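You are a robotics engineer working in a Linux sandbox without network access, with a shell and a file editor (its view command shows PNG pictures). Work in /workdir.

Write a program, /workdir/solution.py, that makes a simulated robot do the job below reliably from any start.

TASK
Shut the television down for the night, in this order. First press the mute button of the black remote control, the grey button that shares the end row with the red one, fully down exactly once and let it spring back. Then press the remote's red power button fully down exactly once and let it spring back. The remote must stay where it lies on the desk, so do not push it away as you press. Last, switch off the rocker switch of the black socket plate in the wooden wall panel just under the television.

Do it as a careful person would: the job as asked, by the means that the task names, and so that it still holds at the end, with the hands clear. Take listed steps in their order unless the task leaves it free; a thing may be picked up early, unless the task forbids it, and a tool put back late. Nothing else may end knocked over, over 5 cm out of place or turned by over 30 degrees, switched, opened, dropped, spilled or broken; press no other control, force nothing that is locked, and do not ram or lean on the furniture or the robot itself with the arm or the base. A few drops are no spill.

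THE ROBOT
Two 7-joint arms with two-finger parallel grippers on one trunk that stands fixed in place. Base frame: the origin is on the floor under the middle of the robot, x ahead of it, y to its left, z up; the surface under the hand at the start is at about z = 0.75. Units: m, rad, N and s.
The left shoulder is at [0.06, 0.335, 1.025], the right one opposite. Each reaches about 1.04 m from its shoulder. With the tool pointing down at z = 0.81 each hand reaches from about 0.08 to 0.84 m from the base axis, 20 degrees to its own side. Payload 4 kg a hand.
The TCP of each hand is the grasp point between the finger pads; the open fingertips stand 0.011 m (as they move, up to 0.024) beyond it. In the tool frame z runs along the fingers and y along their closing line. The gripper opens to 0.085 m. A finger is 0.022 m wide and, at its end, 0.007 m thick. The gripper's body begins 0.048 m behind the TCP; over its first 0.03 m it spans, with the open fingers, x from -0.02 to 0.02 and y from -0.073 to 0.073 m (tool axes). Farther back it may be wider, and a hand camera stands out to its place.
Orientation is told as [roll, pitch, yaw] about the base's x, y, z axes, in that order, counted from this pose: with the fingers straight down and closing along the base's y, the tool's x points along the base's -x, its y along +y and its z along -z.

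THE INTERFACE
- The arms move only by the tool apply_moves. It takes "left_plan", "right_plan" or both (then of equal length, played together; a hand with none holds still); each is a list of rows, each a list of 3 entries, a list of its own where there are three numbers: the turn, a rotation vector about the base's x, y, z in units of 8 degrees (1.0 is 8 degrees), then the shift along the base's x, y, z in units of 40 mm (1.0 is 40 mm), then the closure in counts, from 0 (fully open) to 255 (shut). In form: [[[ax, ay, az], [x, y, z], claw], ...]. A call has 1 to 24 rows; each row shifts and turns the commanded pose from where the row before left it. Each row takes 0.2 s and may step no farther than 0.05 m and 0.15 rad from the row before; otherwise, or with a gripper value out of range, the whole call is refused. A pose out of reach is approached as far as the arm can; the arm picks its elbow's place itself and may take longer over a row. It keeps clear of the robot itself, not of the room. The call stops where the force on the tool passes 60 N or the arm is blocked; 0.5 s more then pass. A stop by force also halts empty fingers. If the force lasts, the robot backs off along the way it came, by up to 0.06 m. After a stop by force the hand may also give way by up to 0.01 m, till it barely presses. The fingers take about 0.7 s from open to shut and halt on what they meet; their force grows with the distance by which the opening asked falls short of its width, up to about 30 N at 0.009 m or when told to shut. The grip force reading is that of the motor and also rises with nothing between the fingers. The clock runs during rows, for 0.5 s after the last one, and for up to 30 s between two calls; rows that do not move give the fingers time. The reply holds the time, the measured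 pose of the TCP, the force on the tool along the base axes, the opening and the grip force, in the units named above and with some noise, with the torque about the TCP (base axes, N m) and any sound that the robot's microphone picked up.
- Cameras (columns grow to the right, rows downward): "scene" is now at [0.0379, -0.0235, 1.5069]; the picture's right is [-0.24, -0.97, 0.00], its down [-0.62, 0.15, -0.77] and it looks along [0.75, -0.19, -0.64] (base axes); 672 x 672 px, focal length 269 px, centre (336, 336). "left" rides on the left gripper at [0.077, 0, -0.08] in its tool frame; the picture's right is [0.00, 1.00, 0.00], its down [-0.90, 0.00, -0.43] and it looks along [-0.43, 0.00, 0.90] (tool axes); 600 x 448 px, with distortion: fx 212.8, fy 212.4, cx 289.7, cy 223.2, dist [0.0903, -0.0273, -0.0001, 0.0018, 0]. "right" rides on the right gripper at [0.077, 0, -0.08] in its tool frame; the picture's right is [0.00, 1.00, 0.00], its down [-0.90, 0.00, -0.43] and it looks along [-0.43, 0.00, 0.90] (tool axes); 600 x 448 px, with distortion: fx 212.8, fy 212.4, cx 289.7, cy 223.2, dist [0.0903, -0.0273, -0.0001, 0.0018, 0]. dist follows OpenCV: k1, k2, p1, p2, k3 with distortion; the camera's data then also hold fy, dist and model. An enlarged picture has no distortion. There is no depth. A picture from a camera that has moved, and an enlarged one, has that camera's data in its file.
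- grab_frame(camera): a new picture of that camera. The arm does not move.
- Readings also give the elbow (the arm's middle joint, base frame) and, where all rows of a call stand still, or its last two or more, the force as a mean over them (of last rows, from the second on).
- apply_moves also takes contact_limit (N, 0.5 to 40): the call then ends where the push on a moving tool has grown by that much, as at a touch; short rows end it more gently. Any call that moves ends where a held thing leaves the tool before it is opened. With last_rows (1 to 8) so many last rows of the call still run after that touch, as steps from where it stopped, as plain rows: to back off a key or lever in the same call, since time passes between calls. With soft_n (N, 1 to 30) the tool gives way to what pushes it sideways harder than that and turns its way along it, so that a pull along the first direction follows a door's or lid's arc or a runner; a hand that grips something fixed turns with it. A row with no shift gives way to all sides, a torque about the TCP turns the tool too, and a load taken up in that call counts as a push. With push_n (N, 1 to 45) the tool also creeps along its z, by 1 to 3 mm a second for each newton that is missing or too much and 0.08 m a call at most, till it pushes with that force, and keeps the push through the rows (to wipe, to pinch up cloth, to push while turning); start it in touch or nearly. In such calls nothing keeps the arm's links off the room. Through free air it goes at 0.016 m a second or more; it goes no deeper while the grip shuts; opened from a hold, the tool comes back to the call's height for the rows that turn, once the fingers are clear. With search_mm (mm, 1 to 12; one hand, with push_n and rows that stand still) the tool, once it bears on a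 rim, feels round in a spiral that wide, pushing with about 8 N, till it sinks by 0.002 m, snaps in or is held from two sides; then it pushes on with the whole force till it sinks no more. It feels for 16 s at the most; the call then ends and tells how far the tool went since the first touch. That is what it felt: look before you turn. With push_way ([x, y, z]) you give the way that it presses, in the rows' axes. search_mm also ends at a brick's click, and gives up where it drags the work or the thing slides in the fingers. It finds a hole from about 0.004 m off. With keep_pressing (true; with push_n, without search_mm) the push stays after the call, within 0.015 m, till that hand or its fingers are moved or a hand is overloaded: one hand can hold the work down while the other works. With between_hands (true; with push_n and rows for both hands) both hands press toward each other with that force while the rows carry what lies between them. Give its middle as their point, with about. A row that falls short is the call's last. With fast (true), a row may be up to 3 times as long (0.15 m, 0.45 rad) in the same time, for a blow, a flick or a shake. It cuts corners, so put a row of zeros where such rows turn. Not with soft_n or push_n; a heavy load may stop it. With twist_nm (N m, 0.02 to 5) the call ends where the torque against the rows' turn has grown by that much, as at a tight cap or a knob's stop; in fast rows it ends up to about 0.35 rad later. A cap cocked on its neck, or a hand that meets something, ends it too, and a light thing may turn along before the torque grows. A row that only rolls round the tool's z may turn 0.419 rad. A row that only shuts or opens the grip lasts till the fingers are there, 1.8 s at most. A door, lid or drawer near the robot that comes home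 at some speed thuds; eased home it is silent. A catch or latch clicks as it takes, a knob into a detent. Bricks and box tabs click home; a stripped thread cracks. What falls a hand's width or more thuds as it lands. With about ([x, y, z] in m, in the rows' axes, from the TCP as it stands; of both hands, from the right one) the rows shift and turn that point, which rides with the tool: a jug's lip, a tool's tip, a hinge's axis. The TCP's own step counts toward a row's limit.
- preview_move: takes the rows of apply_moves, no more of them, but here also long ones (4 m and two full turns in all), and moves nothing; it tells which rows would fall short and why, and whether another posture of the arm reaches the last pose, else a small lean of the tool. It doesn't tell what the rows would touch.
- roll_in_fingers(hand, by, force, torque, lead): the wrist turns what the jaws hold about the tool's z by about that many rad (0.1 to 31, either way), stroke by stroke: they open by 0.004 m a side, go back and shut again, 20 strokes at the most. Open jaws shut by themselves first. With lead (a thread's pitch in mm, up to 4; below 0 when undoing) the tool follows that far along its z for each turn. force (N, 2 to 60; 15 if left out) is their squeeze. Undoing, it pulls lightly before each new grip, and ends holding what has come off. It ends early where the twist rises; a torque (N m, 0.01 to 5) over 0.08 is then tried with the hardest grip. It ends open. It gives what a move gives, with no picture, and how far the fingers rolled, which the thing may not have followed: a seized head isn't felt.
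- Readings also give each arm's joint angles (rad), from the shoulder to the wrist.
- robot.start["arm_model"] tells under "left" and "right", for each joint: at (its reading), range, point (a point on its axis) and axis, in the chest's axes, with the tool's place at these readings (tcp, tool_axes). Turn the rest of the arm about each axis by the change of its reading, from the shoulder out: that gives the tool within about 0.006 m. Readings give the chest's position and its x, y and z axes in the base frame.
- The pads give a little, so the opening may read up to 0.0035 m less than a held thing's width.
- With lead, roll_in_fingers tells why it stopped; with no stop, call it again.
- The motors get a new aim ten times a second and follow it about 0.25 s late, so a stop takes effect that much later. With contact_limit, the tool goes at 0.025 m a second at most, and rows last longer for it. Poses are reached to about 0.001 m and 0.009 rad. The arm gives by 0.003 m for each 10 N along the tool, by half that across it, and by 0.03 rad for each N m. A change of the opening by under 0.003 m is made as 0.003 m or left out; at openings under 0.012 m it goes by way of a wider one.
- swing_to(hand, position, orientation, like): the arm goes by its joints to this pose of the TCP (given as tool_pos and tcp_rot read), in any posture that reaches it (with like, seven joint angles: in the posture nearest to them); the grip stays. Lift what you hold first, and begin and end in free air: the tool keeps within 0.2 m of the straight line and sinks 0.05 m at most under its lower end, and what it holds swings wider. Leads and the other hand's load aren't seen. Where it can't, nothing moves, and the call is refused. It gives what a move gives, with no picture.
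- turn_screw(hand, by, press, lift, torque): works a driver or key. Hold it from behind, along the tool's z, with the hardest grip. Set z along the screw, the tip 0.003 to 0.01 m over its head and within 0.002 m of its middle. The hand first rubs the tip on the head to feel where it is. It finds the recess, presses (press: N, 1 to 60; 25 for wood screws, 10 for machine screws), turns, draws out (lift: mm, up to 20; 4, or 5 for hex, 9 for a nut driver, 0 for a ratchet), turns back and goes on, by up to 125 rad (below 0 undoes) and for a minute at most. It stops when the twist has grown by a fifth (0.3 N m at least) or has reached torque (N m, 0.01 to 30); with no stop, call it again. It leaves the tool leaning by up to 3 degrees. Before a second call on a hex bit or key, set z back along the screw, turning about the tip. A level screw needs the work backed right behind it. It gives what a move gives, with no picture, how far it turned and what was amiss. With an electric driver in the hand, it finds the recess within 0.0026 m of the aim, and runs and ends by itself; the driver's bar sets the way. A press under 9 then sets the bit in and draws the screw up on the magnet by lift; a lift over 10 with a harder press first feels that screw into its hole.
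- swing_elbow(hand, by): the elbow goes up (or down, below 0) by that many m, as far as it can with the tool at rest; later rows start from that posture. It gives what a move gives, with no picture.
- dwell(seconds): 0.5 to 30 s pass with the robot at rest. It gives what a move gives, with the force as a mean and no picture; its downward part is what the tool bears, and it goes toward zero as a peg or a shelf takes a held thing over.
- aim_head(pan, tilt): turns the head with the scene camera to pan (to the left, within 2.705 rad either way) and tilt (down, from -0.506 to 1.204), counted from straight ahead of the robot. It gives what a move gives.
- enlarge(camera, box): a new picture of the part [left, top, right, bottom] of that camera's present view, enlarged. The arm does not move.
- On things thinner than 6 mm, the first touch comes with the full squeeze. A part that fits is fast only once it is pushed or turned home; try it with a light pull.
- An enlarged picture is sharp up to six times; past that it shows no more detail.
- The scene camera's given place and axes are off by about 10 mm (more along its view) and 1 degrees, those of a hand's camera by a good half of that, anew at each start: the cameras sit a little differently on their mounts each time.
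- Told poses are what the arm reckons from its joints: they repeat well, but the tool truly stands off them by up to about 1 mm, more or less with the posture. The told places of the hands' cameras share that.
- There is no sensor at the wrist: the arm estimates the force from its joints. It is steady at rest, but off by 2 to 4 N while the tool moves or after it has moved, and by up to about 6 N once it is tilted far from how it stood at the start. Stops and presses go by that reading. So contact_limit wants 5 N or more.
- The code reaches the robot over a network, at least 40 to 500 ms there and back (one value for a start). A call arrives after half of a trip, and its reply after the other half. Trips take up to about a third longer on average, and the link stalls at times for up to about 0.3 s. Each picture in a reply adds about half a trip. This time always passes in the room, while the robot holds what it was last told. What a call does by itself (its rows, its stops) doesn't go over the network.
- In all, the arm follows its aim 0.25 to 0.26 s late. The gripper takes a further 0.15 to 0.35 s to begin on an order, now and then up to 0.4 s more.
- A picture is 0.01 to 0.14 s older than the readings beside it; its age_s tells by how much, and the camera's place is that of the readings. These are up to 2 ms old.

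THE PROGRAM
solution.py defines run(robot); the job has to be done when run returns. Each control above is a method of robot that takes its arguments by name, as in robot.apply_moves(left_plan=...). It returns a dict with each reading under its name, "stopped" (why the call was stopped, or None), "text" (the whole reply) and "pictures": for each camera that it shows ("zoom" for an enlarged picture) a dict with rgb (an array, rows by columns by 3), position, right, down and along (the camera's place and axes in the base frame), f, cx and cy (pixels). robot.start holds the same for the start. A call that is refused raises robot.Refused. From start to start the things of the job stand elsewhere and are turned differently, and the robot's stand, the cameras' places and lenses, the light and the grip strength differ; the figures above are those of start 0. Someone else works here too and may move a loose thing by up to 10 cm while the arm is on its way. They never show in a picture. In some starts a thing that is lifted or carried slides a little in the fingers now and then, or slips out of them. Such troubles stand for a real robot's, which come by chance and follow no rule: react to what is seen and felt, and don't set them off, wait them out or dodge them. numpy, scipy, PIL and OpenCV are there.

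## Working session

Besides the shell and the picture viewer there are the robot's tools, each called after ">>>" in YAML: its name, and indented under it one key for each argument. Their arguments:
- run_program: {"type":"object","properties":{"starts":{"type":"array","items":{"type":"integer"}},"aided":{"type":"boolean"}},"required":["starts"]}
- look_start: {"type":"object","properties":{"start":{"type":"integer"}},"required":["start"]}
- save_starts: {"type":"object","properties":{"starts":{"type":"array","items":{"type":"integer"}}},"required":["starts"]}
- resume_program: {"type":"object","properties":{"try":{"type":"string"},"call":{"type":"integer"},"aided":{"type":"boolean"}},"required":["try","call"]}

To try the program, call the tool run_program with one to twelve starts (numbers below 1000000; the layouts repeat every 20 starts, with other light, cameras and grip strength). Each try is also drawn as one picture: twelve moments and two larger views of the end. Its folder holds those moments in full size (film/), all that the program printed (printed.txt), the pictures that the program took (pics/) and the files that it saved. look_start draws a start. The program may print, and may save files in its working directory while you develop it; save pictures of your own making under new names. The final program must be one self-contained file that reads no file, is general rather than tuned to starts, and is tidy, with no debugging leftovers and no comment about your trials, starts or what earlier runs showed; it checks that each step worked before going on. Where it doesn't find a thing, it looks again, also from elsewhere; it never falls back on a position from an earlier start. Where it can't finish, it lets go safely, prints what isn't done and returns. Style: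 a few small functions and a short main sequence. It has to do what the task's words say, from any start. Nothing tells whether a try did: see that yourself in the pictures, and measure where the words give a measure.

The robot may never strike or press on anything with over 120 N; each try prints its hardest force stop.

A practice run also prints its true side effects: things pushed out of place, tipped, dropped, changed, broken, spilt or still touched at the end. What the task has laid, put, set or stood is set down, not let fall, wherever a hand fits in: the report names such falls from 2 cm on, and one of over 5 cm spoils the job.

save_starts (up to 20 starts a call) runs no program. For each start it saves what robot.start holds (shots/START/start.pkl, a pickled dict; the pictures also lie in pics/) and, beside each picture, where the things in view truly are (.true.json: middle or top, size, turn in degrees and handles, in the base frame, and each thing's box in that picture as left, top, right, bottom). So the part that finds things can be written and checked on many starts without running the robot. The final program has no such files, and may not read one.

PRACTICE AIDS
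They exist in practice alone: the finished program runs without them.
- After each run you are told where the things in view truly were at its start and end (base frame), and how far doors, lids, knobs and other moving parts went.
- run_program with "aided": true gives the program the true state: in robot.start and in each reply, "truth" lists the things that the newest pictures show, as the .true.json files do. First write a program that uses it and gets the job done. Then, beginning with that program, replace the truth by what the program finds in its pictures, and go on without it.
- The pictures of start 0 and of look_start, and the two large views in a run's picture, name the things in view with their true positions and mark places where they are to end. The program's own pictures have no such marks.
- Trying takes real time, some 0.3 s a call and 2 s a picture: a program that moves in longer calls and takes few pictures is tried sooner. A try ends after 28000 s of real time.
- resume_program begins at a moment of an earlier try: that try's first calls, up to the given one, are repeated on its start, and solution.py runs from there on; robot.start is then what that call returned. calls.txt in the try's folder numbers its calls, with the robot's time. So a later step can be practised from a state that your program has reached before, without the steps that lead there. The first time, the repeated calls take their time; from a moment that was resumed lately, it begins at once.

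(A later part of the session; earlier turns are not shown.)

```bash
cd /workdir && wc -l solution.py && cat solution.py
```

```text
560 solution.py
"""Shut the television down: mute button, power button, then the socket's rocker switch.

The head camera finds the remote and the socket plate roughly. A hand then looks at
its target from several turned poses, which gives the target's place together with the
error of the hand camera's mounting, and presses with one edge of the shut fingertips.
"""
from collections import namedtuple
from itertools import product

import cv2
import numpy as np
from scipy.ndimage import map_coordinates, maximum_filter
from scipy.optimize import least_squares
from scipy.spatial.transform import Rotation

MM = 0.001
X, Y, Z = np.eye(3)

# The robot. EDGE, the fingertips' edge that presses, and WRIST are in the tool frame;
# SHOULDER and PARK are those of the left arm. PARK is higher than the things on the desk.
FINGERS_DOWN = np.diag([-1.0, 1.0, -1.0])
EDGE = np.array([-0.011, 0.0, 0.024])
WRIST = np.array([0.0, 0.0, -0.31])
SHOULDER = np.array([0.06, 0.335, 1.025])
PARK = np.array([0.30, 0.52, 1.06])
WRIST_REACH = (0.32, 0.70)
SHUT = 255
NO_ERROR = np.zeros(6)
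MOUNT_SPREAD = np.array([6 * MM] * 3 + [0.01] * 3)

# The things. BUTTONS are the button tops, from the middle of the remote's end row.
DESK_Z = 0.75
BUTTON_Z = DESK_Z + 21 * MM
POWER, MUTE = 0, 1
BUTTONS = MM * np.array(
    [(-12.5, 0, 0), (12.5, 0, 0), (0, -59, 0)]
    + [(x, y, 0) for y in (-17, -31, -45) for x in (-12.5, 0, 12.5)]
    + [(x, y, 0) for y in (-80, -97) for x in (-12.5, 12.5)])
MARK = np.zeros((1, 3))
PLATE_SIZE = np.array([0.187, 0.093])

# place is (x, y, z, yaw); mount is the hand camera's error, as a shift and a turn.
Fix = namedtuple("Fix", "place mount")


class Trouble(Exception):
    """A step did not work, but may be tried again."""


# ---------------------------------------------------------------- moving

def tool_axes(angles):
    """The tool's orientation for a heading, a lean and a twist about the fingers."""
    return Rotation.from_euler("ZYZ", angles).as_matrix() @ FINGERS_DOWN


def backed_off(point, angles, distance):
    return point - distance * tool_axes(angles)[:, 2]


def turn_between(old, new):
    return Rotation.from_matrix(new @ old.T).as_rotvec()


class Hand:
    """One arm, steered by the pressing edge of its shut fingers."""

    def __init__(self, robot, side):
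        self.robot, self.side = robot, side
        self.sign = 1 if side == "left" else -1
        self.shoulder = SHOULDER * [1, self.sign, 1]
        self.home = PARK * [1, self.sign, 1]
        self.reply = robot.start
        self.angles = np.zeros(3)

    def read(self, name):
        return np.array(self.reply[f"{self.side}_{name}"])

    def axes(self):
        return Rotation.from_euler("xyz", self.read("tcp_rot")).as_matrix() @ FINGERS_DOWN

    def edge(self):
        return self.read("tool_pos") + self.axes() @ EDGE

    def stretch(self, point, angles):
        """How far the wrist is from the shoulder with the edge at this point."""
        return np.linalg.norm(point + tool_axes(angles) @ (WRIST - EDGE) - self.shoulder)

    def play(self, steps):
        """Run (turn, shift) steps and tell whether a click was heard."""
        rows = [[(turn / np.radians(8)).tolist(), (shift / 0.04).tolist(), SHUT]
                for turn, shift in steps]
        clicked = False
        for i in range(0, len(rows), 24):
            self.reply = self.robot.apply_moves(**{f"{self.side}_plan": rows[i:i + 24]})
            clicked |= "click" in str(self.reply.get("heard"))
            if self.reply["stopped"]:
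                raise Trouble(f"the {self.side} hand was stopped: {self.reply['stopped']}")
        return clicked

    def shift(self, by, step=0.03, rest=0):
        """Shift without turning, then stand still for rest rows."""
        count = 1 + int(np.linalg.norm(by) / step)
        still = np.zeros(3)
        return self.play([(still, by / count)] * count + [(still, still)] * rest)

    def move(self, point, angles):
        """Take the edge to a point in a straight line, turning the hand on the way."""
        start, tcp, axes = self.edge(), self.read("tool_pos"), self.axes()
        slack = turn_between(tool_axes(self.angles), axes)
        sweep = np.abs(angles - self.angles).sum() + np.linalg.norm(slack)
        count = 1 + int(max(np.linalg.norm(point - start) / 0.035, sweep / 0.12))
        parts = np.linspace(0, 1, count + 1)
        path = self.angles + np.outer(parts, angles - self.angles)
        steps = []
        for part, between in zip(parts[1:], path[1:]):
            next_axes = Rotation.from_rotvec((1 - part) * slack).as_matrix() @ tool_axes(between)
            next_tcp = start + part * (point - start) - next_axes @ EDGE
            steps.append((turn_between(axes, next_axes), next_tcp - tcp))
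            tcp, axes = next_tcp, next_axes
        try:
            self.play(steps)
        finally:
            self.angles = min(path[::-1], key=self.off_by)
        if np.linalg.norm(self.edge() - point) > 0.01 or self.off_by(angles) > 0.05:
            raise Trouble(f"the {self.side} hand did not reach {point.round(3)}")

    def off_by(self, angles):
        return np.linalg.norm(turn_between(tool_axes(angles), self.axes()))

    def settle(self, point):
        """Take out the small error that a move leaves."""
        for _ in range(3):
            self.shift(point - self.edge(), rest=2)
            if np.linalg.norm(point - self.edge()) < 0.6 * MM:
                break

    def park(self):
        """Back out along the fingers until above the things, then go to the side."""
        rise, back = PARK[2] - self.edge()[2], -self.axes()[:, 2]
        if rise > 0.06:
            self.shift(back * (rise - 0.04) / back[2])
        if np.linalg.norm(self.edge() - self.home) > 0.02:
            self.move(self.home, np.zeros(3))

    def look(self, point=None, radius=None):
        """A picture of the hand's camera, enlarged about a point if one is given."""
        picture = grab(self.robot, self.side)
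        if point is not None:
            picture = zoom(self.robot, self.side, picture, point, radius)
        return dict(picture, tool=(self.read("tool_pos"), self.axes()))


# ---------------------------------------------------------------- seeing

def camera_pose(picture, mount):
    axes = np.array([picture["right"], picture["down"], picture["along"]])
    return picture["position"] + mount[:3] @ axes, Rotation.from_rotvec(mount[3:]).as_matrix() @ axes


def project(picture, points, mount=NO_ERROR):
    """The pixels of base-frame points."""
    eye, axes = camera_pose(picture, mount)
    local = (points - eye) @ axes.T
    flat = local[..., :2] / np.maximum(local[..., 2:], 0.01)
    if "dist" in picture:
        r2 = np.minimum((flat ** 2).sum(-1, keepdims=True), 3.0)
        flat = flat * (1 + picture["dist"][0] * r2 + picture["dist"][1] * r2 ** 2)
    return flat * picture["f"] + [picture["cx"], picture["cy"]]


def pixel_size(picture, point):
    return np.linalg.norm(point - picture["position"]) / picture["f"]


def shows(picture, points, mount=NO_ERROR):
    """Which points lie inside the picture and not behind the hand's own fingers."""
    pixels = project(picture, points, mount)
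    inside = ((pixels > 0) & (pixels < picture["rgb"].shape[1::-1])).all(-1)
    if "tool" not in picture:
        return inside
    (tcp, axes), (eye, _) = picture["tool"], camera_pose(picture, mount)
    origin, rays = (eye - tcp) @ axes, (points - eye) @ axes
    at_tips = origin + rays * (EDGE[2] - origin[2]) / rays[..., 2:]
    x, y = at_tips[..., 0], at_tips[..., 1]
    return inside & ((x > 0.015) | ((np.abs(y) > 0.019) & (x > -0.022)))


def grab(robot, camera):
    return robot.grab_frame(camera=camera)["pictures"][camera]


def zoom(robot, camera, picture, point, radius):
    """An enlarged picture of what lies within radius of a point."""
    size = np.array(picture["rgb"].shape[1::-1])
    half = np.clip(radius / pixel_size(picture, point) * size / size[1], size / 12, size / 2)
    middle = np.clip(project(picture, point), half, size - half)
    box = np.concatenate([middle - half, middle + half]).astype(int).tolist()
    return robot.enlarge(camera=camera, box=box)["pictures"]["zoom"]


class FlatView:
    """A picture redrawn to scale on a square of the plane that two axes span."""

    def __init__(self, picture, middle, axes, radius, cell, mount=NO_ERROR):
        self.axes, self.cell = np.array(axes), cell
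        self.corner = middle - radius * self.axes.sum(0)
        count = int(2 * radius / cell) + 1
        points = self.point(np.moveaxis(np.indices((count, count)), 0, -1))
        self.seen = shows(picture, points, mount)
        self.rgb = cv2.remap(picture["rgb"].astype(np.float32),
                             project(picture, points, mount).astype(np.float32), None,
                             cv2.INTER_LINEAR, borderMode=cv2.BORDER_REPLICATE)

    def point(self, cells):
        return self.corner + self.cell * np.asarray(cells) @ self.axes

    def sample(self, image, points):
        cells = (points - self.corner) @ self.axes.T / self.cell
        return map_coordinates(image, np.moveaxis(cells, -1, 0), order=1)

    def blur(self, image, sigma):
        return cv2.GaussianBlur(image, (0, 0), sigma / self.cell)

    def window(self, width):
        return (int(width / self.cell) | 1,) * 2

    def button_spots(self):
        """High on bright things no larger than a button, in glare as in shadow."""
        level = np.log(self.blur(self.rgb[..., 0], 0.5 * MM) + 30)
        disc = cv2.getStructuringElement(cv2.MORPH_ELLIPSE, self.window(11 * MM))
        small = cv2.morphologyEx(level, cv2.MORPH_TOPHAT, disc)
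        return self.blur(small, 1.8 * MM) - self.blur(small, 5 * MM)

    def red_spots(self, sigma, least, count):
        """The points that are reddest against all that lies around them, best first."""
        red, green, _ = np.moveaxis(self.blur(self.rgb, sigma), -1, 0)
        tint = np.log((red + 15) / (green + 15))
        ring = np.ones(self.window(6 * sigma), np.uint8)
        ring[1:-1, 1:-1] = 0
        score = (tint - cv2.dilate(tint, ring)) * self.seen
        cells = np.argwhere((tint == maximum_filter(tint, self.window(4 * sigma))) & (score > least))
        return self.point(cells[np.argsort(-score[tuple(cells.T)])[:count]])

    def patches(self, mask):
        """Middle, size and fill of each patch of a mask, largest first."""
        mask = cv2.morphologyEx(mask.astype(np.uint8), cv2.MORPH_OPEN, np.ones((5, 5)))
        stats = cv2.connectedComponentsWithStats(mask)[2][1:]
        return [(self.point([top + (rows - 1) / 2, left + (columns - 1) / 2]),
                 self.cell * np.array([rows, columns]), area / (rows * columns))
                for left, top, columns, rows, area in stats[np.argsort(-stats[:, 4])]]


def placed(shape, place):
    return place[:3] + Rotation.from_rotvec(place[3] * Z).apply(shape)


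def match_remote(picture, around, mount=NO_ERROR):
    """The remote's place, by turning its button pattern about each red spot; or None."""
    view = FlatView(picture, around, (X, Y), 0.16, 0.7 * MM, mount)
    spots = view.button_spots()
    face = MM * np.mgrid[-16:17:2, -104:5:2, 0:1].reshape(3, -1).T
    pattern = np.exp(-((face[:, None] - BUTTONS) ** 2).sum(-1) / (2 * (2.8 * MM) ** 2)).sum(1)
    pattern -= pattern.mean()
    yaws = np.radians(np.arange(360))
    turns = Rotation.from_rotvec(np.outer(yaws, Z)).as_matrix()
    best, place = 0.5, None
    for red in view.red_spots(3 * MM, 0.15, 5):
        points = red + (face - BUTTONS[POWER]) @ turns.transpose(0, 2, 1)
        weight, level = view.sample(view.seen * 1.0, points), view.sample(spots, points)
        energy = (weight * level ** 2).sum(1) * (weight * pattern ** 2).sum(1)
        score = (weight * level * pattern).sum(1) / np.sqrt(energy + 1e-6) * (weight.mean(1) > 0.25)
        i = score.argmax()
        if score[i] > best:
            best, place = score[i], np.append(red - turns[i] @ BUTTONS[POWER], yaws[i])
    print("   match", round(best, 2))  # DEBUG
    return place


def button_pixels(picture, fix):
    """For each button that should show, where it does: a pixel, or None."""
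    points = placed(BUTTONS, fix.place)
    view = FlatView(picture, points.mean(0), (X, Y), 0.07, 0.3 * MM, fix.mount)
    spots = view.button_spots()
    near = MM * np.mgrid[-3.5:3.6:0.1, -3.5:3.6:0.1, 0:1].reshape(3, -1).T
    pixels = {}
    for i in np.flatnonzero(shows(picture, points, fix.mount)):
        levels = view.sample(spots, points[i] + near)
        offset = near[levels.argmax()]
        found = levels.max() > 0.015 and np.abs(offset).max() < 3.2 * MM
        pixels[i] = project(picture, points[i] + offset, fix.mount) if found else None
    return pixels


def sight_remote(hand, fix):
    """Look at the remote: the picture and the pixels of its buttons."""
    middle = placed(BUTTONS, fix.place).mean(0)
    picture = hand.look(middle, 0.1)
    place = match_remote(picture, middle, fix.mount)
    pixels = {} if place is None else button_pixels(picture, Fix(place, fix.mount))
    pixels = {i: pixel for i, pixel in pixels.items() if pixel is not None}
    if len(pixels) < 4:
        raise Trouble("the remote does not show where it was seen")
    return picture, pixels


def sight_mark(hand, fix):
    """Look at the socket plate: the picture and the pixel of the rocker's red mark."""
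    picture = hand.look(fix.place[:3], 0.07)
    view = FlatView(picture, fix.place[:3], (Y, Z), 0.08, 0.25 * MM, fix.mount)
    for mark in view.red_spots(2.5 * MM, 0.08, 1):
        return picture, {0: project(picture, mark, fix.mount)}
    raise Trouble("the rocker's red mark does not show")


# ---------------------------------------------------------------- finding

def spot_remote(robot, camera):
    """Enlarge the likeliest red spots on the desk until one is the remote's."""
    picture = grab(robot, camera)
    view = FlatView(picture, np.array([0.55, 0, BUTTON_Z]), (X, Y), 0.55, 2 * MM)
    for red in view.red_spots(4 * MM, 0.06, 3):
        place = match_remote(zoom(robot, camera, picture, red, 0.14), red)
        if place is not None:
            return place
    return None


def find_remote(robot, hands):
    """Search with the head, then with each hand from above the desk."""
    for pan in (0.0, 0.4, -0.4):
        robot.aim_head(pan=pan, tilt=0.8)
        place = spot_remote(robot, "scene")
        if place is not None:
            return place
    for x, hand in product((0.75, 0.5), hands):
        hand.move(np.array([x, 0.15 * hand.sign, PARK[2]]), np.radians([0, -25, 0]))
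        place = spot_remote(robot, hand.side)
        hand.park()
        if place is not None:
            return place
    raise Trouble("the remote was not found")


def dark_plates(picture, middle, radius, cell):
    """Middle and size of the dark oblongs on an upright plane that are shaped like the plate."""
    view = FlatView(picture, middle, (Y, Z), radius, cell)
    red = view.blur(view.rgb[..., 0], cell)
    wall = cv2.morphologyEx(red, cv2.MORPH_CLOSE, np.ones((1, view.window(0.13)[1])))
    return [(point, size) for point, size, fill in view.patches(red < 0.62 * wall)
            if fill > 0.7 and 0.1 < size[0] < 0.3 and 1.4 < size[0] / size[1] < 2.7]


def spot_plate(robot):
    """The middle of the black plate under the lit screen; its size tells how far it is."""
    picture = grab(robot, "scene")
    eye = picture["position"]
    view = FlatView(picture, eye + X - 0.45 * Z, (Y, Z), 0.9, 4 * MM)
    red, _, blue = np.moveaxis(view.blur(view.rgb, 8 * MM), -1, 0)
    for screen, (width, height), _ in view.patches((blue > 1.3 * red + 5) & view.seen)[:1]:
        sill = screen - height / 2 * Z
        for point, _ in dark_plates(picture, sill, width / 2, 3 * MM):
            if 0 < sill[2] - point[2] < 0.3:
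                close = zoom(robot, "scene", picture, point, 0.17)
                for middle, size in dark_plates(close, point, 0.15, MM):
                    print("   size", size)  # DEBUG
                    return eye + (middle - eye) * min(PLATE_SIZE / size)
    return None


def find_plate(robot):
    for pan, tilt in ((0.0, 0.55), (-0.35, 0.5), (0.35, 0.5)):
        robot.aim_head(pan=pan, tilt=tilt)
        middle = spot_plate(robot)
        if middle is not None:
            return np.append(middle, 0.0)
    raise Trouble("the socket plate was not found")


# ---------------------------------------------------------------- measuring

def fit(shape, guess, sightings):
    """The place and camera error that suit all sightings, and the worst view's misfit."""
    def misses(values):
        points = placed(shape, values[:4])
        return [(project(picture, points[list(pixels)], values[4:]) - list(pixels.values())).ravel()
                * pixel_size(picture, values[:3]) for picture, pixels in sightings]

    def residuals(values):
        return np.concatenate([np.concatenate(misses(values)) / (0.3 * MM),
                               (values[:4] - guess) / [0.03, 0.03, 0.03, 0.3],
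                               values[4:] / MOUNT_SPREAD])

    values = least_squares(residuals, np.append(guess, NO_ERROR), x_scale=0.01).x
    return Fix(values[:4], values[4:]), max(np.sqrt(np.mean(m ** 2)) for m in misses(values))


def survey(hand, shape, guess, sight, views):
    """Sight a thing from each (distance, angles) view and fit its place."""
    fix, sightings = Fix(guess, NO_ERROR), []
    for distance, angles in views:
        hand.move(backed_off(fix.place[:3], angles, distance), angles)
        sightings.append(sight(hand, fix))
        fix, misfit = fit(shape, guess, sightings)
        print("   view", len(sightings[-1][1]), (fix.place * 1000).round(1), (fix.mount * 1000).round(1), round(misfit * 1000, 2), hand.read("joint angles").round(1))  # DEBUG
        if misfit > 1.2 * MM:
            raise Trouble("the views disagree: the thing may have been moved")
    return fix


def remote_views(hand, point, angles):
    """Four views from above the tall things, with other leans and twists, and a close one."""
    def high(lean, twist):
        turned = angles + np.radians([0, lean, twist * hand.sign])
        return 0.23 / np.cos(turned[1]), turned

    def strain(view):
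        distance, turned = view
        return abs(hand.stretch(backed_off(point, turned, distance), turned) - np.mean(WRIST_REACH))

    return [min(high(-18, 0), high(18, 0), key=strain), high(0, 50), high(0, -50), high(0, 0),
            (0.11, angles)]


def remote_stance(hands, point):
    """The hand and the angles to press with: leaning, with the camera on the upper side."""
    hands = sorted(hands, key=lambda hand: np.linalg.norm(point - hand.shoulder))
    for lean, hand, swing in product((22, 28, 34, 40), hands, (180, 135, 90)):
        ahead = point - hand.shoulder
        angles = np.radians([swing * hand.sign, lean, 0]) + [np.arctan2(ahead[1], ahead[0]), 0, 0]
        spans = [hand.stretch(backed_off(point, turned, distance), turned)
                 for distance, turned in [(0.0, angles)] + remote_views(hand, point, angles)]
        if WRIST_REACH[0] < min(spans) and max(spans) < WRIST_REACH[1]:
            return hand, angles
    raise Trouble("the remote is out of reach")


def switch_stance(hands, point):
    """The hand and the angles to press with: slanting down at the wall, camera below."""
    hand = min(hands, key=lambda hand: np.linalg.norm(point - hand.shoulder))
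    for lean in (50, 55, 60):
        angles = np.radians([0, -lean, 0])
        if hand.stretch(point, angles) < WRIST_REACH[1]:
            break
    return hand, angles


def switch_views(hand, angles):
    """A far, steeper view, two twisted ones and two along the way in."""
    steeper, twist = np.radians([0, 16, 0]), np.radians([0, 0, 45 * hand.sign])
    return [(0.28, angles + steeper), (0.18, angles + 2 * twist), (0.16, angles + twist),
            (0.14, angles), (0.07, angles)]


# ---------------------------------------------------------------- pressing

def push(hand, way, depth):
    """Push at least depth far and on to a firm stop, then let go.

    Tells whether there was a click and whether the stop was reached.
    """
    start, free = hand.edge(), hand.read("ft_force")
    clicked, firm, asked = False, False, 0.0
    for step in [depth] + [2 * MM] * 5:
        asked += step
        clicked |= hand.shift(way * step, step=2 * MM, rest=3)
        held_back = asked - (hand.edge() - start) @ way
        firm = held_back > 2.5 * MM and (free - hand.read("ft_force")) @ way > 5
        print("   push", round(asked * 1000, 1), ((hand.edge() - start) * 1000).round(1), (hand.read("ft_force") - free).round(1), clicked, (hand.edge() * 1000).round(1))  # DEBUG
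        if firm:
            break
    clicked |= hand.shift(-way * (asked + 8 * MM), step=4 * MM)
    return clicked, firm


def confirm_remote(hand, fix):
    """Make sure that the buttons in view still are where the fix has them."""
    picture = hand.look()
    expected = project(picture, placed(BUTTONS, fix.place), fix.mount)
    limit = 2.5 * MM / pixel_size(picture, fix.place[:3])
    agree = [pixel is not None and np.linalg.norm(pixel - expected[i]) < limit
             for i, pixel in button_pixels(picture, fix).items()]
    print("   confirm", {int(i): None if p is None else round(np.linalg.norm(p - expected[i]) / limit * 2.5, 1).item() for i, p in button_pixels(picture, fix).items()})  # DEBUG
    if sum(agree) < 0.6 * len(agree):
        raise Trouble("the remote has been moved")


def press_button(hand, fix, angles, button):
    """Press one button and release it; tells whether it went down to its stop."""
    top = placed(BUTTONS[button] + MM * Y, fix.place)
    hand.move(backed_off(top, angles, 0.07), angles)
    confirm_remote(hand, fix)
    hand.move(top + 12 * MM * Z, angles)
    hand.settle(top + 6 * MM * Z)
    confirm_remote(hand, fix)
    clicked, firm = push(hand, -Z, 12.5 * MM)
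    if not clicked:
        raise Trouble("the button did not click")
    return firm


def work_remote(robot, hands, buttons):
    """Press the listed buttons in turn; one that has clicked is struck off the list."""
    guess = find_remote(robot, hands)
    hand, angles = remote_stance(hands, guess[:3])
    print("   guess", guess.round(3), hand.side, np.degrees(angles).round())  # DEBUG
    fix = survey(hand, BUTTONS, guess, sight_remote, remote_views(hand, guess[:3], angles))
    while buttons:
        name, button = buttons[0]
        firm = press_button(hand, fix, angles, button)
        del buttons[0]
        print(f"{name} button pressed" if firm else f"{name} button clicked, but met no stop")


def work_switch(robot, hands):
    """Press in the rocker's raised, red-marked half and see that it stays in."""
    guess = find_plate(robot)
    hand, angles = switch_stance(hands, guess[:3])
    print("   plate", guess.round(3), hand.side, np.degrees(angles).round())  # DEBUG
    views = switch_views(hand, angles)
    fix = survey(hand, MARK, guess, sight_mark, views)
    mark = fix.place[:3]
    hand.move(mark + MM * np.array([-15, 0, -1.5]), angles)
    hand.settle(mark + MM * np.array([-7, 0, -1.5]))
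    clicked, _ = push(hand, X, 13 * MM)
    hand.move(backed_off(mark, angles, views[-1][0]), angles)
    picture, pixels = sight_mark(hand, fix)
    raised, sunk = np.linalg.norm(project(picture, np.array([mark, mark + 3 * MM * X]), fix.mount)
                                  - pixels[0], axis=1)
    print("   after", np.round(np.array([raised, sunk]) * pixel_size(picture, mark) * 1000, 2))  # DEBUG
    if not clicked or raised < sunk:
        raise Trouble("the rocker has not gone over")
    print("socket switched off")


def attempt(robot, hands, step, times):
    """Try a step up to so many times, with the hands parked before and after."""
    for left in reversed(range(times)):
        try:
            return step()
        except (Trouble, robot.Refused) as trouble:
            if not left:
                raise
            print(f"trying again: {trouble}")
        finally:
            for hand in hands:
                hand.park()


def run(robot):
    hands = [Hand(robot, "left"), Hand(robot, "right")]
    buttons = [("mute", MUTE), ("power", POWER)]
    try:
        for hand in hands:
            hand.park()
        attempt(robot, hands, lambda: work_remote(robot, hands, buttons), 3)
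        attempt(robot, hands, lambda: work_switch(robot, hands), 2)
    except (Trouble, robot.Refused) as trouble:
        undone = [f"the {name} button" for name, _ in buttons] + ["the socket switch"]
        print(f"not done: {', '.join(undone)} ({trouble})")
```

>>> run_program:
  starts: [11,17,18,19]

```text
start 11: the program ran to its end; ended at 112 s after 77 calls; force stops 0; side effects: none; picture: runs/006_start11/film.png
truly, at the start (base frame, m): remote mute button middle [0.765, 0.103, 0.769], slid to -0.0 (shut 0.0, open 0.002); remote power button middle [0.764, 0.128, 0.769], slid to -0.0 (shut 0.0, open 0.002); spare socket switch middle [0.941, -0.153, 0.814], turned to 14.0 degrees (shut 0.0, open 14.0); television remote middle [0.702, 0.113, 0.759], turned -88.0 degrees; mug middle [0.56, -0.145, 0.792], turned -125.0 degrees; spray bottle middle [0.615, 0.314, 0.853], turned -165.0 degrees; mug middle [0.6, -0.285, 0.792], turned -140.0 degrees; remote volume down button middle [0.668, 0.124, 0.769], slid to -0.0 (shut 0.0, open 0.002); remote channel down button middle [0.669, 0.099, 0.769], slid to -0.0 (shut 0.0, open 0.002); remote volume up button middle [0.685, 0.125, 0.769], slid to -0.0 (shut 0.0, open 0.002); teaspoon middle [0.5, -0.345, 0.757], turned 94.0 degrees; remote channel up button middle [0.686, 0.1, 0.769], slid to -0.0 (shut 0.0, open 0.002); teaspoon middle [0.455, -0.35, 0.757], turned 98.0 degrees; remote number zero button middle [0.706, 0.113, 0.769], slid to -0.0 (shut 0.0, open 0.002); remote number seven button middle [0.72, 0.126, 0.769], slid to -0.0 (shut 0.0, open 0.002); remote number eight button middle [0.72, 0.114, 0.769], slid to -0.0 (shut 0.0, open 0.002)
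truly, at the end (base frame, m): remote mute button middle [0.766, 0.103, 0.769], slid to -0.0 (shut 0.0, open 0.002); spare socket switch middle [0.941, -0.153, 0.814], turned to -0.0 degrees (shut 0.0, open 14.0); television remote middle [0.702, 0.113, 0.759], turned -88.0 degrees; used tea bag middle [0.445, -0.525, 0.759]; tea bag dish middle [0.445, -0.525, 0.758], turned -90.0 degrees; coaster middle [0.33, -0.32, 0.753], turned -78.0 degrees; teaspoon middle [0.455, -0.35, 0.757], turned 98.0 degrees; tea caddy lid middle [0.587, -0.515, 0.791], turned to -0.0 degrees (shut 0.0, open 100.0); teaspoon middle [0.5, -0.345, 0.757], turned 94.0 degrees; tea caddy middle [0.59, -0.515, 0.768], turned -90.0 degrees
truly, parts that move: remote mute button slides from 0 (shut) to 2 (open) mm: -0 at the start, -0 to 2 on the way, -0 at the end; remote power button slides from 0 (shut) to 2 (open) mm: -0 at the start, -0 to 2 on the way, -0 at the end; spare socket switch turns from 0 (shut) to 14 (open) degrees: 14 at the start, 0 to 14 on the way, -0 at the end; remote volume down button slides from 0 (shut) to 2 (open) mm: -0 at the start, -0 to -0 on the way, -0 at the end; remote channel down button slides from 0 (shut) to 2 (open) mm: -0 at the start, -0 to -0 on the way, -0 at the end; remote volume up button slides from 0 (shut) to 2 (open) mm: -0 at the start, -0 to -0 on the way, -0 at the end; remote channel up button slides from 0 (shut) to 2 (open) mm: -0 at the start, -0 to -0 on the way, -0 at the end; remote number zero button slides from 0 (shut) to 2 (open) mm: -0 at the start, -0 to -0 on the way, -0 at the end
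   match 0.73
   guess [0.769 0.118 0.771 4.765] left [163.  22.   0.]
   match 0.83
   view 16 [ 770.8  128.2  774.6 4756.4] [ 0.5  0.4 -1.7 -7.5  8.5 -2.5] 0.25 [ 0.1  0.2 -0.2  2.   0.1  0.3 -0.1]
   match 0.81
   view 16 [ 765.   118.5  777.2 4751.7] [ 7.4  3.1 -5.  -9.3 -1.1 -3.9] 0.26 [ 0.3  0.6  0.   1.2 -0.   1.  -0.8]
   match 0.88
   view 16 [ 766.3  116.1  773.1 4741.2] [  7.1   2.6  -0.7  -9.6  -4.1 -14. ] 0.26 [ 0.1  0.6 -0.4  1.2  0.3  1.   0.7]
   match 0.87
   view 16 [ 766.3  116.2  773.1 4739.7] [  8.2   2.8  -0.6 -10.2  -1.  -15.4] 0.26 [ 0.2  0.6 -0.2  1.2  0.1  1.  -0.1]
   match 0.88
   view 8 [ 766.4  116.1  772.7 4739. ] [  9.6   0.9  -0.5  -5.4   2.8 -16.3] 0.27 [ 0.2  0.8 -0.1  1.2  0.1  0.8 -0.1]
   confirm {0: 0.1, 1: 0.4}
   confirm {0: 1.8}
   push 12.5 [-0.4 -0.2 -9. ] [-1.5  0.2  7. ] True [767.6 102.7 770.5]
mute button pressed
   confirm {0: 0.2, 1: 0.4, 2: 0.3, 5: 0.4, 8: 0.2, 10: 0.4, 11: 0.4}
   confirm {1: 0.6, 5: 0.0}
   push 12.5 [ 1.6 -0.4 -7.5] [-3.5 -0.4  8. ] True [767.8 129.6 770.5]
power button pressed
   size [0.212 0.13 ]
   plate [ 0.762 -0.126  0.963  0.   ] right [  0. -50.   0.]
   view 1 [ 768.8 -140.   971.4   -0. ] [ 0.6 -0.4 -0.1 -0.5 -0.6 -0.1] 0.0 [-0.2  0.4 -1.2  1.2  0.8  1.4  2.2]
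   view 1 [ 810.5 -128.   952.9   -0. ] [  9.5   9.1   2.5   8.7 -11.4  -2.1] 0.02 [ 0.   0.3 -0.7  1.8  1.2  0.7  0.1]
   view 1 [ 920.8 -150.   840.9    0. ] [-1.8  7.5  3.4 -9.  -2.3  4.2] 0.11 [ 0.   0.5 -0.7  1.7  1.4  0.7  0.9]
   view 1 [ 926.8 -151.1  836.    -0. ] [ 0.8  7.9 -4.3 -6.5  3.5  2.1] 0.12 [ 0.   0.8 -0.6  1.5  1.7  0.6  1.5]
   view 1 [ 927.8 -151.2  835.2    0. ] [ 0.8  7.5 -5.9 -5.4  3.3  1.6] 0.07 [ 0.   1.  -0.5  1.3  1.7  0.6  1.5]
   push 13.0 [13.6  0.7  0. ] [-0.2  0.3 -1.7] False [ 933.9 -150.6  833.4]
   push 15.0 [14.9  0.6  0.2] [-0.7  0.4 -1.1] False [ 935.2 -150.6  833.7]
   push 17.0 [16.9  0.7  0.5] [ 0.2 -0.2 -1.2] False [ 937.2 -150.6  833.9]
   push 19.0 [19.   0.5  0.1] [-0.7  1.  -0.3] True [ 939.3 -150.8  833.5]
   push 21.0 [19.8  0.6  0.6] [-3.4  0.   0.7] True [ 940.1 -150.7  834. ]
   push 23.0 [19.8  0.6  0.5] [-8.7 -0.9  1.9] True [ 940.  -150.7  834. ]
   after [1.89 1.14]
socket switched off

start 17: the program ran to its end; ended at 35 s after 18 calls; force stops 0; side effects: none; picture: runs/006_start17/film.png
truly, at the start (base frame, m): remote mute button middle [0.411, -0.204, 0.769], slid to -0.0 (shut 0.0, open 0.002); remote power button middle [0.434, -0.195, 0.769], slid to -0.0 (shut 0.0, open 0.002); spare socket switch middle [0.941, -0.153, 0.814], turned to 14.0 degrees (shut 0.0, open 14.0); television remote middle [0.399, -0.14, 0.759], turned -158.0 degrees; remote volume down button middle [0.398, -0.105, 0.769], slid to -0.0 (shut 0.0, open 0.002); remote volume up button middle [0.404, -0.12, 0.769], slid to -0.0 (shut 0.0, open 0.002); remote channel down button middle [0.375, -0.114, 0.769], slid to -0.0 (shut 0.0, open 0.002); remote channel up button middle [0.381, -0.13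, 0.769], slid to -0.0 (shut 0.0, open 0.002); mug middle [0.56, -0.145, 0.792], turned -125.0 degrees; remote number zero button middle [0.401, -0.144, 0.769], slid to -0.0 (shut 0.0, open 0.002); tea caddy lid middle [0.587, -0.515, 0.791], turned to -0.0 degrees (shut 0.0, open 100.0); teaspoon middle [0.455, -0.35, 0.757], turned 98.0 degrees; teaspoon middle [0.5, -0.345, 0.757], turned 94.0 degrees; remote number seven button middle [0.417, -0.153, 0.769], slid to -0.0 (shut 0.0, open 0.002); remote number eight button middle [0.406, -0.157, 0.769], slid to -0.0 (shut 0.0, open 0.002); remote number four button middle [0.423, -0.166, 0.769], slid to -0.0 (shut 0.0, open 0.002)
truly, at the end (base frame, m): remote mute button middle [0.411, -0.204, 0.769], slid to -0.0 (shut 0.0, open 0.002); remote power button middle [0.434, -0.195, 0.769], slid to -0.0 (shut 0.0, open 0.002); spare socket switch middle [0.941, -0.153, 0.814], turned to 14.0 degrees (shut 0.0, open 14.0); television remote middle [0.399, -0.14, 0.759], turned -158.0 degrees; used tea bag middle [0.445, -0.525, 0.759]; tea bag dish middle [0.445, -0.525, 0.758], turned -90.0 degrees; coaster middle [0.33, -0.32, 0.753], turned -78.0 degrees; teaspoon middle [0.455, -0.35, 0.757], turned 98.0 degrees; tea caddy lid middle [0.587, -0.515, 0.791], turned to -0.0 degrees (shut 0.0, open 100.0); teaspoon middle [0.5, -0.345, 0.757], turned 94.0 degrees; tea caddy middle [0.59, -0.515, 0.768], turned -90.0 degrees
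truly, parts that move: remote mute button slides from 0 (shut) to 2 (open) mm: -0 at the start, -0 to -0 on the way, -0 at the end; remote power button slides from 0 (shut) to 2 (open) mm: -0 at the start, -0 to -0 on the way, -0 at the end; spare socket switch turns from 0 (shut) to 14 (open) degrees: 14 at the start, 14 to 14 on the way, 14 at the end; remote volume down button slides from 0 (shut) to 2 (open) mm: -0 at the start, -0 to -0 on the way, -0 at the end; remote volume up button slides from 0 (shut) to 2 (open) mm: -0 at the start, -0 to -0 on the way, -0 at the end; remote channel down button slides from 0 (shut) to 2 (open) mm: -0 at the start, -0 to -0 on the way, -0 at the end; remote channel up button slides from 0 (shut) to 2 (open) mm: -0 at the start, -0 to -0 on the way, -0 at the end; remote number zero button slides from 0 (shut) to 2 (open) mm: -0 at the start, -0 to -0 on the way, -0 at the end
   match 0.76
   guess [ 0.407 -0.196  0.771  3.526] right [-68.  22.   0.]
trying again: the right hand did not reach [ 0.413 -0.211  1.001]
   match 0.76
   guess [ 0.407 -0.196  0.771  3.526] right [-68.  22.   0.]
trying again: the right hand did not reach [ 0.413 -0.211  1.001]
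   match 0.76
   guess [ 0.407 -0.196  0.771  3.526] right [-68.  22.   0.]
not done: the mute button, the power button, the socket switch (the right hand did not reach [ 0.413 -0.211  1.001])

start 18: the program ran to its end; ended at 37 s after 19 calls; force stops 0; side effects: none; picture: runs/006_start18/film.png
truly, at the start (base frame, m): spare socket switch middle [0.941, -0.153, 0.814], turned to 14.0 degrees (shut 0.0, open 14.0); television remote middle [0.284, -0.007, 0.759], turned 80.0 degrees; tea caddy lid middle [0.587, -0.515, 0.791], turned to -0.0 degrees (shut 0.0, open 100.0); mug middle [0.6, -0.285, 0.792], turned -140.0 degrees; teaspoon middle [0.5, -0.345, 0.757], turned 94.0 degrees; teaspoon middle [0.455, -0.35, 0.757], turned 98.0 degrees; spray bottle middle [0.615, 0.314, 0.853], turned -165.0 degrees; tea caddy middle [0.59, -0.515, 0.768], turned -90.0 degrees; used tea bag middle [0.445, -0.525, 0.759]; tea bag dish middle [0.445, -0.525, 0.758], turned -90.0 degrees; instant coffee pot middle [0.725, -0.355, 0.771], turned -90.0 degrees; lid middle [0.83, -0.43, 0.96], turned -110.0 degrees; lid middle [0.835, -0.32, 0.96], turned -80.0 degrees; coaster middle [0.33, -0.32, 0.753], turned -78.0 degrees; mug middle [0.56, -0.145, 0.792], turned -125.0 degrees; sugar pot middle [0.725, -0.245, 0.771], turned -90.0 degrees
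truly, at the end (base frame, m): remote mute button middle [0.223, 0.017, 0.769], slid to -0.0 (shut 0.0, open 0.002); remote power button middle [0.219, -0.008, 0.769], slid to -0.0 (shut 0.0, open 0.002); spare socket switch middle [0.941, -0.153, 0.814], turned to 14.0 degrees (shut 0.0, open 14.0); television remote middle [0.284, -0.007, 0.759], turned 80.0 degrees; used tea bag middle [0.445, -0.525, 0.759]; tea bag dish middle [0.445, -0.525, 0.758], turned -90.0 degrees; coaster middle [0.33, -0.32, 0.753], turned -78.0 degrees; teaspoon middle [0.455, -0.35, 0.757], turned 98.0 degrees; tea caddy lid middle [0.587, -0.515, 0.791], turned to -0.0 degrees (shut 0.0, open 100.0); teaspoon middle [0.5, -0.345, 0.757], turned 94.0 degrees; tea caddy middle [0.59, -0.515, 0.768], turned -90.0 degrees
truly, parts that move: spare socket switch turns from 0 (shut) to 14 (open) degrees: 14 at the start, 14 to 14 on the way, 14 at the end; tea caddy lid turns from 0 (shut) to 100 (open) degrees: -0 at the start, -0 to -0 on the way, -0 at the end; remote mute button slides from 0 (shut) to 2 (open) mm: -0 at the start, -0 to -0 on the way, -0 at the end; remote power button slides from 0 (shut) to 2 (open) mm: -0 at the start, -0 to -0 on the way, -0 at the end; remote number four button slides from 0 (shut) to 2 (open) mm: -0 at the start, -0 to -0 on the way, -0 at the end; remote number one button slides from 0 (shut) to 2 (open) mm: -0 at the start, -0 to -0 on the way, -0 at the end; remote number seven button slides from 0 (shut) to 2 (open) mm: -0 at the start, -0 to -0 on the way, -0 at the end; remote number five button slides from 0 (shut) to 2 (open) mm: -0 at the start, -0 to -0 on the way, -0 at the end
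   match 0.87
   guess [ 2.210e-01 -1.000e-03  7.710e-01  1.396e+00] right [-26.  22.   0.]
trying again: the right hand did not reach [ 0.236 -0.008  1.001]
   match 0.87
   guess [ 2.210e-01 -1.000e-03  7.710e-01  1.396e+00] right [-26.  22.   0.]
trying again: the right hand did not reach [ 0.236 -0.008  1.001]
   match 0.87
   guess [ 2.210e-01 -1.000e-03  7.710e-01  1.396e+00] right [-26.  22.   0.]
not done: the mute button, the power button, the socket switch (the right hand did not reach [ 0.236 -0.008  1.001])

start 19: the program ran to its end; ended at 101 s after 73 calls; force stops 0; side effects: none; picture: runs/006_start19/film.png
truly, at the start (base frame, m): remote mute button middle [0.734, -0.037, 0.769], slid to -0.0 (shut 0.0, open 0.002); spare socket switch middle [0.941, -0.153, 0.814], turned to 14.0 degrees (shut 0.0, open 14.0); television remote middle [0.67, -0.026, 0.759], turned -89.0 degrees; spray bottle middle [0.615, 0.314, 0.853], turned -165.0 degrees; mug middle [0.56, -0.145, 0.792], turned -125.0 degrees; mug middle [0.6, -0.285, 0.792], turned -140.0 degrees; teaspoon middle [0.5, -0.345, 0.757], turned 94.0 degrees; teaspoon middle [0.455, -0.35, 0.757], turned 98.0 degrees; tray middle [0.66, 0.383, 0.759], turned -93.0 degrees; red cloth middle [0.632, 0.419, 0.761], its own corners [[0.575, 0.364, 0.756], [0.559, 0.376, 0.757], [0.694, 0.379, 0.759], [0.708, 0.386, 0.756]], 43% lying open; remote volume down button middle [0.637, -0.014, 0.769], slid to -0.0 (shut 0.0, open 0.002); remote volume up button middle [0.654, -0.014, 0.769], slid to -0.0 (shut 0.0, open 0.002); remote channel down button middle [0.637, -0.039, 0.769], slid to -0.0 (shut 0.0, open 0.002); coaster middle [0.33, -0.32, 0.753], turned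 -78.0 degrees; remote number seven button middle [0.689, -0.013, 0.769], slid to -0.0 (shut 0.0, open 0.002); remote channel up button middle [0.654, -0.039, 0.769], slid to -0.0 (shut 0.0, open 0.002)
truly, at the end (base frame, m): remote mute button middle [0.734, -0.036, 0.769], slid to -0.0 (shut 0.0, open 0.002); spare socket switch middle [0.941, -0.153, 0.814], turned to -0.0 degrees (shut 0.0, open 14.0); television remote middle [0.67, -0.026, 0.759], turned -89.0 degrees; used tea bag middle [0.445, -0.525, 0.759]; tea bag dish middle [0.445, -0.525, 0.758], turned -90.0 degrees; coaster middle [0.33, -0.32, 0.753], turned -78.0 degrees; teaspoon middle [0.455, -0.35, 0.757], turned 98.0 degrees; tea caddy lid middle [0.587, -0.515, 0.791], turned to -0.0 degrees (shut 0.0, open 100.0); teaspoon middle [0.5, -0.345, 0.757], turned 94.0 degrees; tea caddy middle [0.59, -0.515, 0.768], turned -90.0 degrees
truly, parts that move: remote mute button slides from 0 (shut) to 2 (open) mm: -0 at the start, -0 to 2 on the way, -0 at the end; spare socket switch turns from 0 (shut) to 14 (open) degrees: 14 at the start, 0 to 14 on the way, -0 at the end; remote volume down button slides from 0 (shut) to 2 (open) mm: -0 at the start, -0 to -0 on the way, -0 at the end; remote volume up button slides from 0 (shut) to 2 (open) mm: -0 at the start, -0 to -0 on the way, -0 at the end; remote channel down button slides from 0 (shut) to 2 (open) mm: -0 at the start, -0 to -0 on the way, -0 at the end; remote number seven button slides from 0 (shut) to 2 (open) mm: -0 at the start, -0 to -0 on the way, -0 at the end; remote channel up button slides from 0 (shut) to 2 (open) mm: -0 at the start, -0 to -0 on the way, -0 at the end; remote number zero button slides from 0 (shut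) to 2 (open) mm: -0 at the start, -0 to -0 on the way, -0 at the end
   match 0.71
   guess [ 0.744 -0.012  0.771  4.765] right [-155.   22.    0.]
   match 0.78
   view 16 [ 736.4  -18.7  771.4 4747.3] [ -0.1  -0.   -1.5 -11.4   4.4  -1. ] 0.23 [ 0.2  0.2 -0.2  1.9  0.2  0.3 -0.1]
   match 0.86
   view 16 [ 735.9  -23.3  770.1 4746.6] [ 2.8  1.2 -1.8 -7.6  1.5  0.2] 0.24 [ 0.4  0.6  0.   1.2 -0.   1.  -0.8]
   match 0.88
   view 16 [ 734.5  -25.2  773.2 4749. ] [ 5.8  2.4 -5.  -7.6  6.   1.9] 0.23 [ 0.2  0.6 -0.4  1.2  0.3  1.   0.7]
   match 0.88
   view 16 [ 734.4  -25.2  773.3 4748.9] [ 6.3  2.9 -5.1 -9.   7.2  1.6] 0.27 [ 0.3  0.6 -0.2  1.2  0.1  1.  -0.1]
   match 0.87
   view 9 [ 734.8  -25.   772.3 4749.6] [ 7.  -1.5 -4.5  2.   8.9  3.5] 0.28 [ 0.3  0.8 -0.1  1.2  0.1  0.8 -0.1]
   confirm {0: 0.5, 1: 0.3, 2: 0.1, 3: 0.2, 4: 0.3, 6: 0.2, 9: 0.9}
   confirm {0: 0.6, 3: 0.1}
   push 12.5 [ 0.6  0.5 -8.7] [-1.4 -2.7  5.3] True [736.9 -37.3 769.8]
mute button pressed
   confirm {0: 0.3, 1: 0.3}
   confirm {}
   push 12.5 [ 1.1  0.7 -8.6] [-0.6 -0.9  4.7] True [736.7 -12.  769.5]
   push 14.5 [ 1.3  0.8 -8.7] [-1.7 -1.6  6.9] True [736.9 -11.9 769.4]
power button pressed
   size [0.211 0.129]
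   plate [ 0.768 -0.118  0.962  0.   ] right [  0. -50.   0.]
   view 1 [ 775.6 -141.   973.     0. ] [ 0.9 -0.5 -0.  -0.6 -1.  -0.2] 0.0 [-0.1  0.4 -1.1  1.2  0.9  1.4  2.2]
   view 1 [ 810.6 -128.4  955.9   -0. ] [ 10.7   6.6   2.2   5.7 -12.1  -2.3] 0.02 [ 0.   0.3 -0.7  1.8  1.2  0.7  0.2]
   view 1 [ 925.6 -151.5  840.1    0. ] [  5.6   4.    5.5 -12.7   5.5   1.3] 0.14 [ 0.   0.5 -0.7  1.7  1.4  0.7  0.8]
   view 1 [ 930.1 -152.5  836.5    0. ] [  7.6   5.7  -2.2 -12.4   9.7  -1.8] 0.07 [ 0.   0.8 -0.6  1.5  1.7  0.6  1.5]
   view 1 [ 931.5 -152.6  835.3   -0. ] [  7.6   5.   -3.8 -10.6   9.4  -1.9] 0.08 [ 0.   1.  -0.5  1.3  1.7  0.5  1.6]
   push 13.0 [13.2  0.7 -0.1] [-1.7  3.2 -2.1] True [ 937.8 -151.7  833.6]
   push 15.0 [15.7  0.6  0.4] [ 0.1  4.6 -0.4] True [ 940.3 -151.8  834.1]
   push 17.0 [15.8  0.6  0.6] [-4.8  3.8  0.8] True [ 940.4 -151.8  834.3]
   push 19.0 [15.9  0.6  0.6] [-10.2   2.8   1.8] True [ 940.5 -151.9  834.3]
   after [1.5  0.78]
socket switched off
```

```bash
cd /workdir && ls runs/006_start17 runs/006_start17/pics && cut -c1-400 runs/006_start17/calls.txt | head -30; echo; cut -c1-300 runs/006_start18/calls.txt | head -12; ls runs/006_start11/pics
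```

```text
runs/006_start17:
calls.txt
film
film.png
pics
printed.txt
solution.py

runs/006_start17/pics:
000_left.json
000_left.png
000_right.json
000_right.png
000_scene.json
000_scene.png
006_scene.json
006_scene.png
007_zoom.json
007_zoom.png
012_scene.json
012_scene.png
013_zoom.json
013_zoom.png
018_scene.json
018_scene.png
019_zoom.json
019_zoom.png
1 1.2 s apply_moves
2 6.8 s apply_moves
3 8.9 s apply_moves
4 10.1 s aim_head
5 10.3 s grab_frame
6 10.6 s enlarge
7 18.0 s apply_moves
8 20.7 s apply_moves
9 21.8 s aim_head
10 22.0 s grab_frame
11 22.3 s enlarge
12 25.1 s apply_moves
13 27.8 s apply_moves
14 29.0 s aim_head
15 29.1 s grab_frame
16 29.4 s enlarge
17 32.2 s apply_moves
18 34.8 s apply_moves

1 1.1 s apply_moves
2 4.9 s apply_moves
3 7.1 s apply_moves
4 9.5 s apply_moves
5 10.9 s aim_head
6 11.1 s grab_frame
7 11.6 s enlarge
8 15.3 s apply_moves
9 18.7 s apply_moves
10 19.9 s aim_head
11 20.2 s grab_frame
12 20.6 s enlarge
000_left.json
000_left.png
000_right.json
000_right.png
000_scene.json
000_scene.png
007_scene.json
007_scene.png
008_zoom.json
008_zoom.png
012_left.json
012_left.png
013_zoom.json
013_zoom.png
016_left.json
016_left.png
017_zoom.json
017_zoom.png
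019_left.json
019_left.png
020_zoom.json
020_zoom.png
023_left.json
023_left.png
024_zoom.json
024_zoom.png
026_left.json
026_left.png
027_zoom.json
027_zoom.png
029_left.json
029_left.png
035_left.json
035_left.png
040_left.json
040_left.png
046_left.json
046_left.png
055_scene.json
055_scene.png
056_zoom.json
056_zoom.png
058_right.json
058_right.png
060_zoom.json
060_zoom.png
063_right.json
063_right.png
064_zoom.json
064_zoom.png
066_right.json
066_right.png
067_zoom.json
067_zoom.png
070_right.json
070_right.png
071_zoom.json
071_zoom.png
073_right.json
073_right.png
074_zoom.json
074_zoom.png
089_right.json
089_right.png
090_zoom.json
090_zoom.png
```

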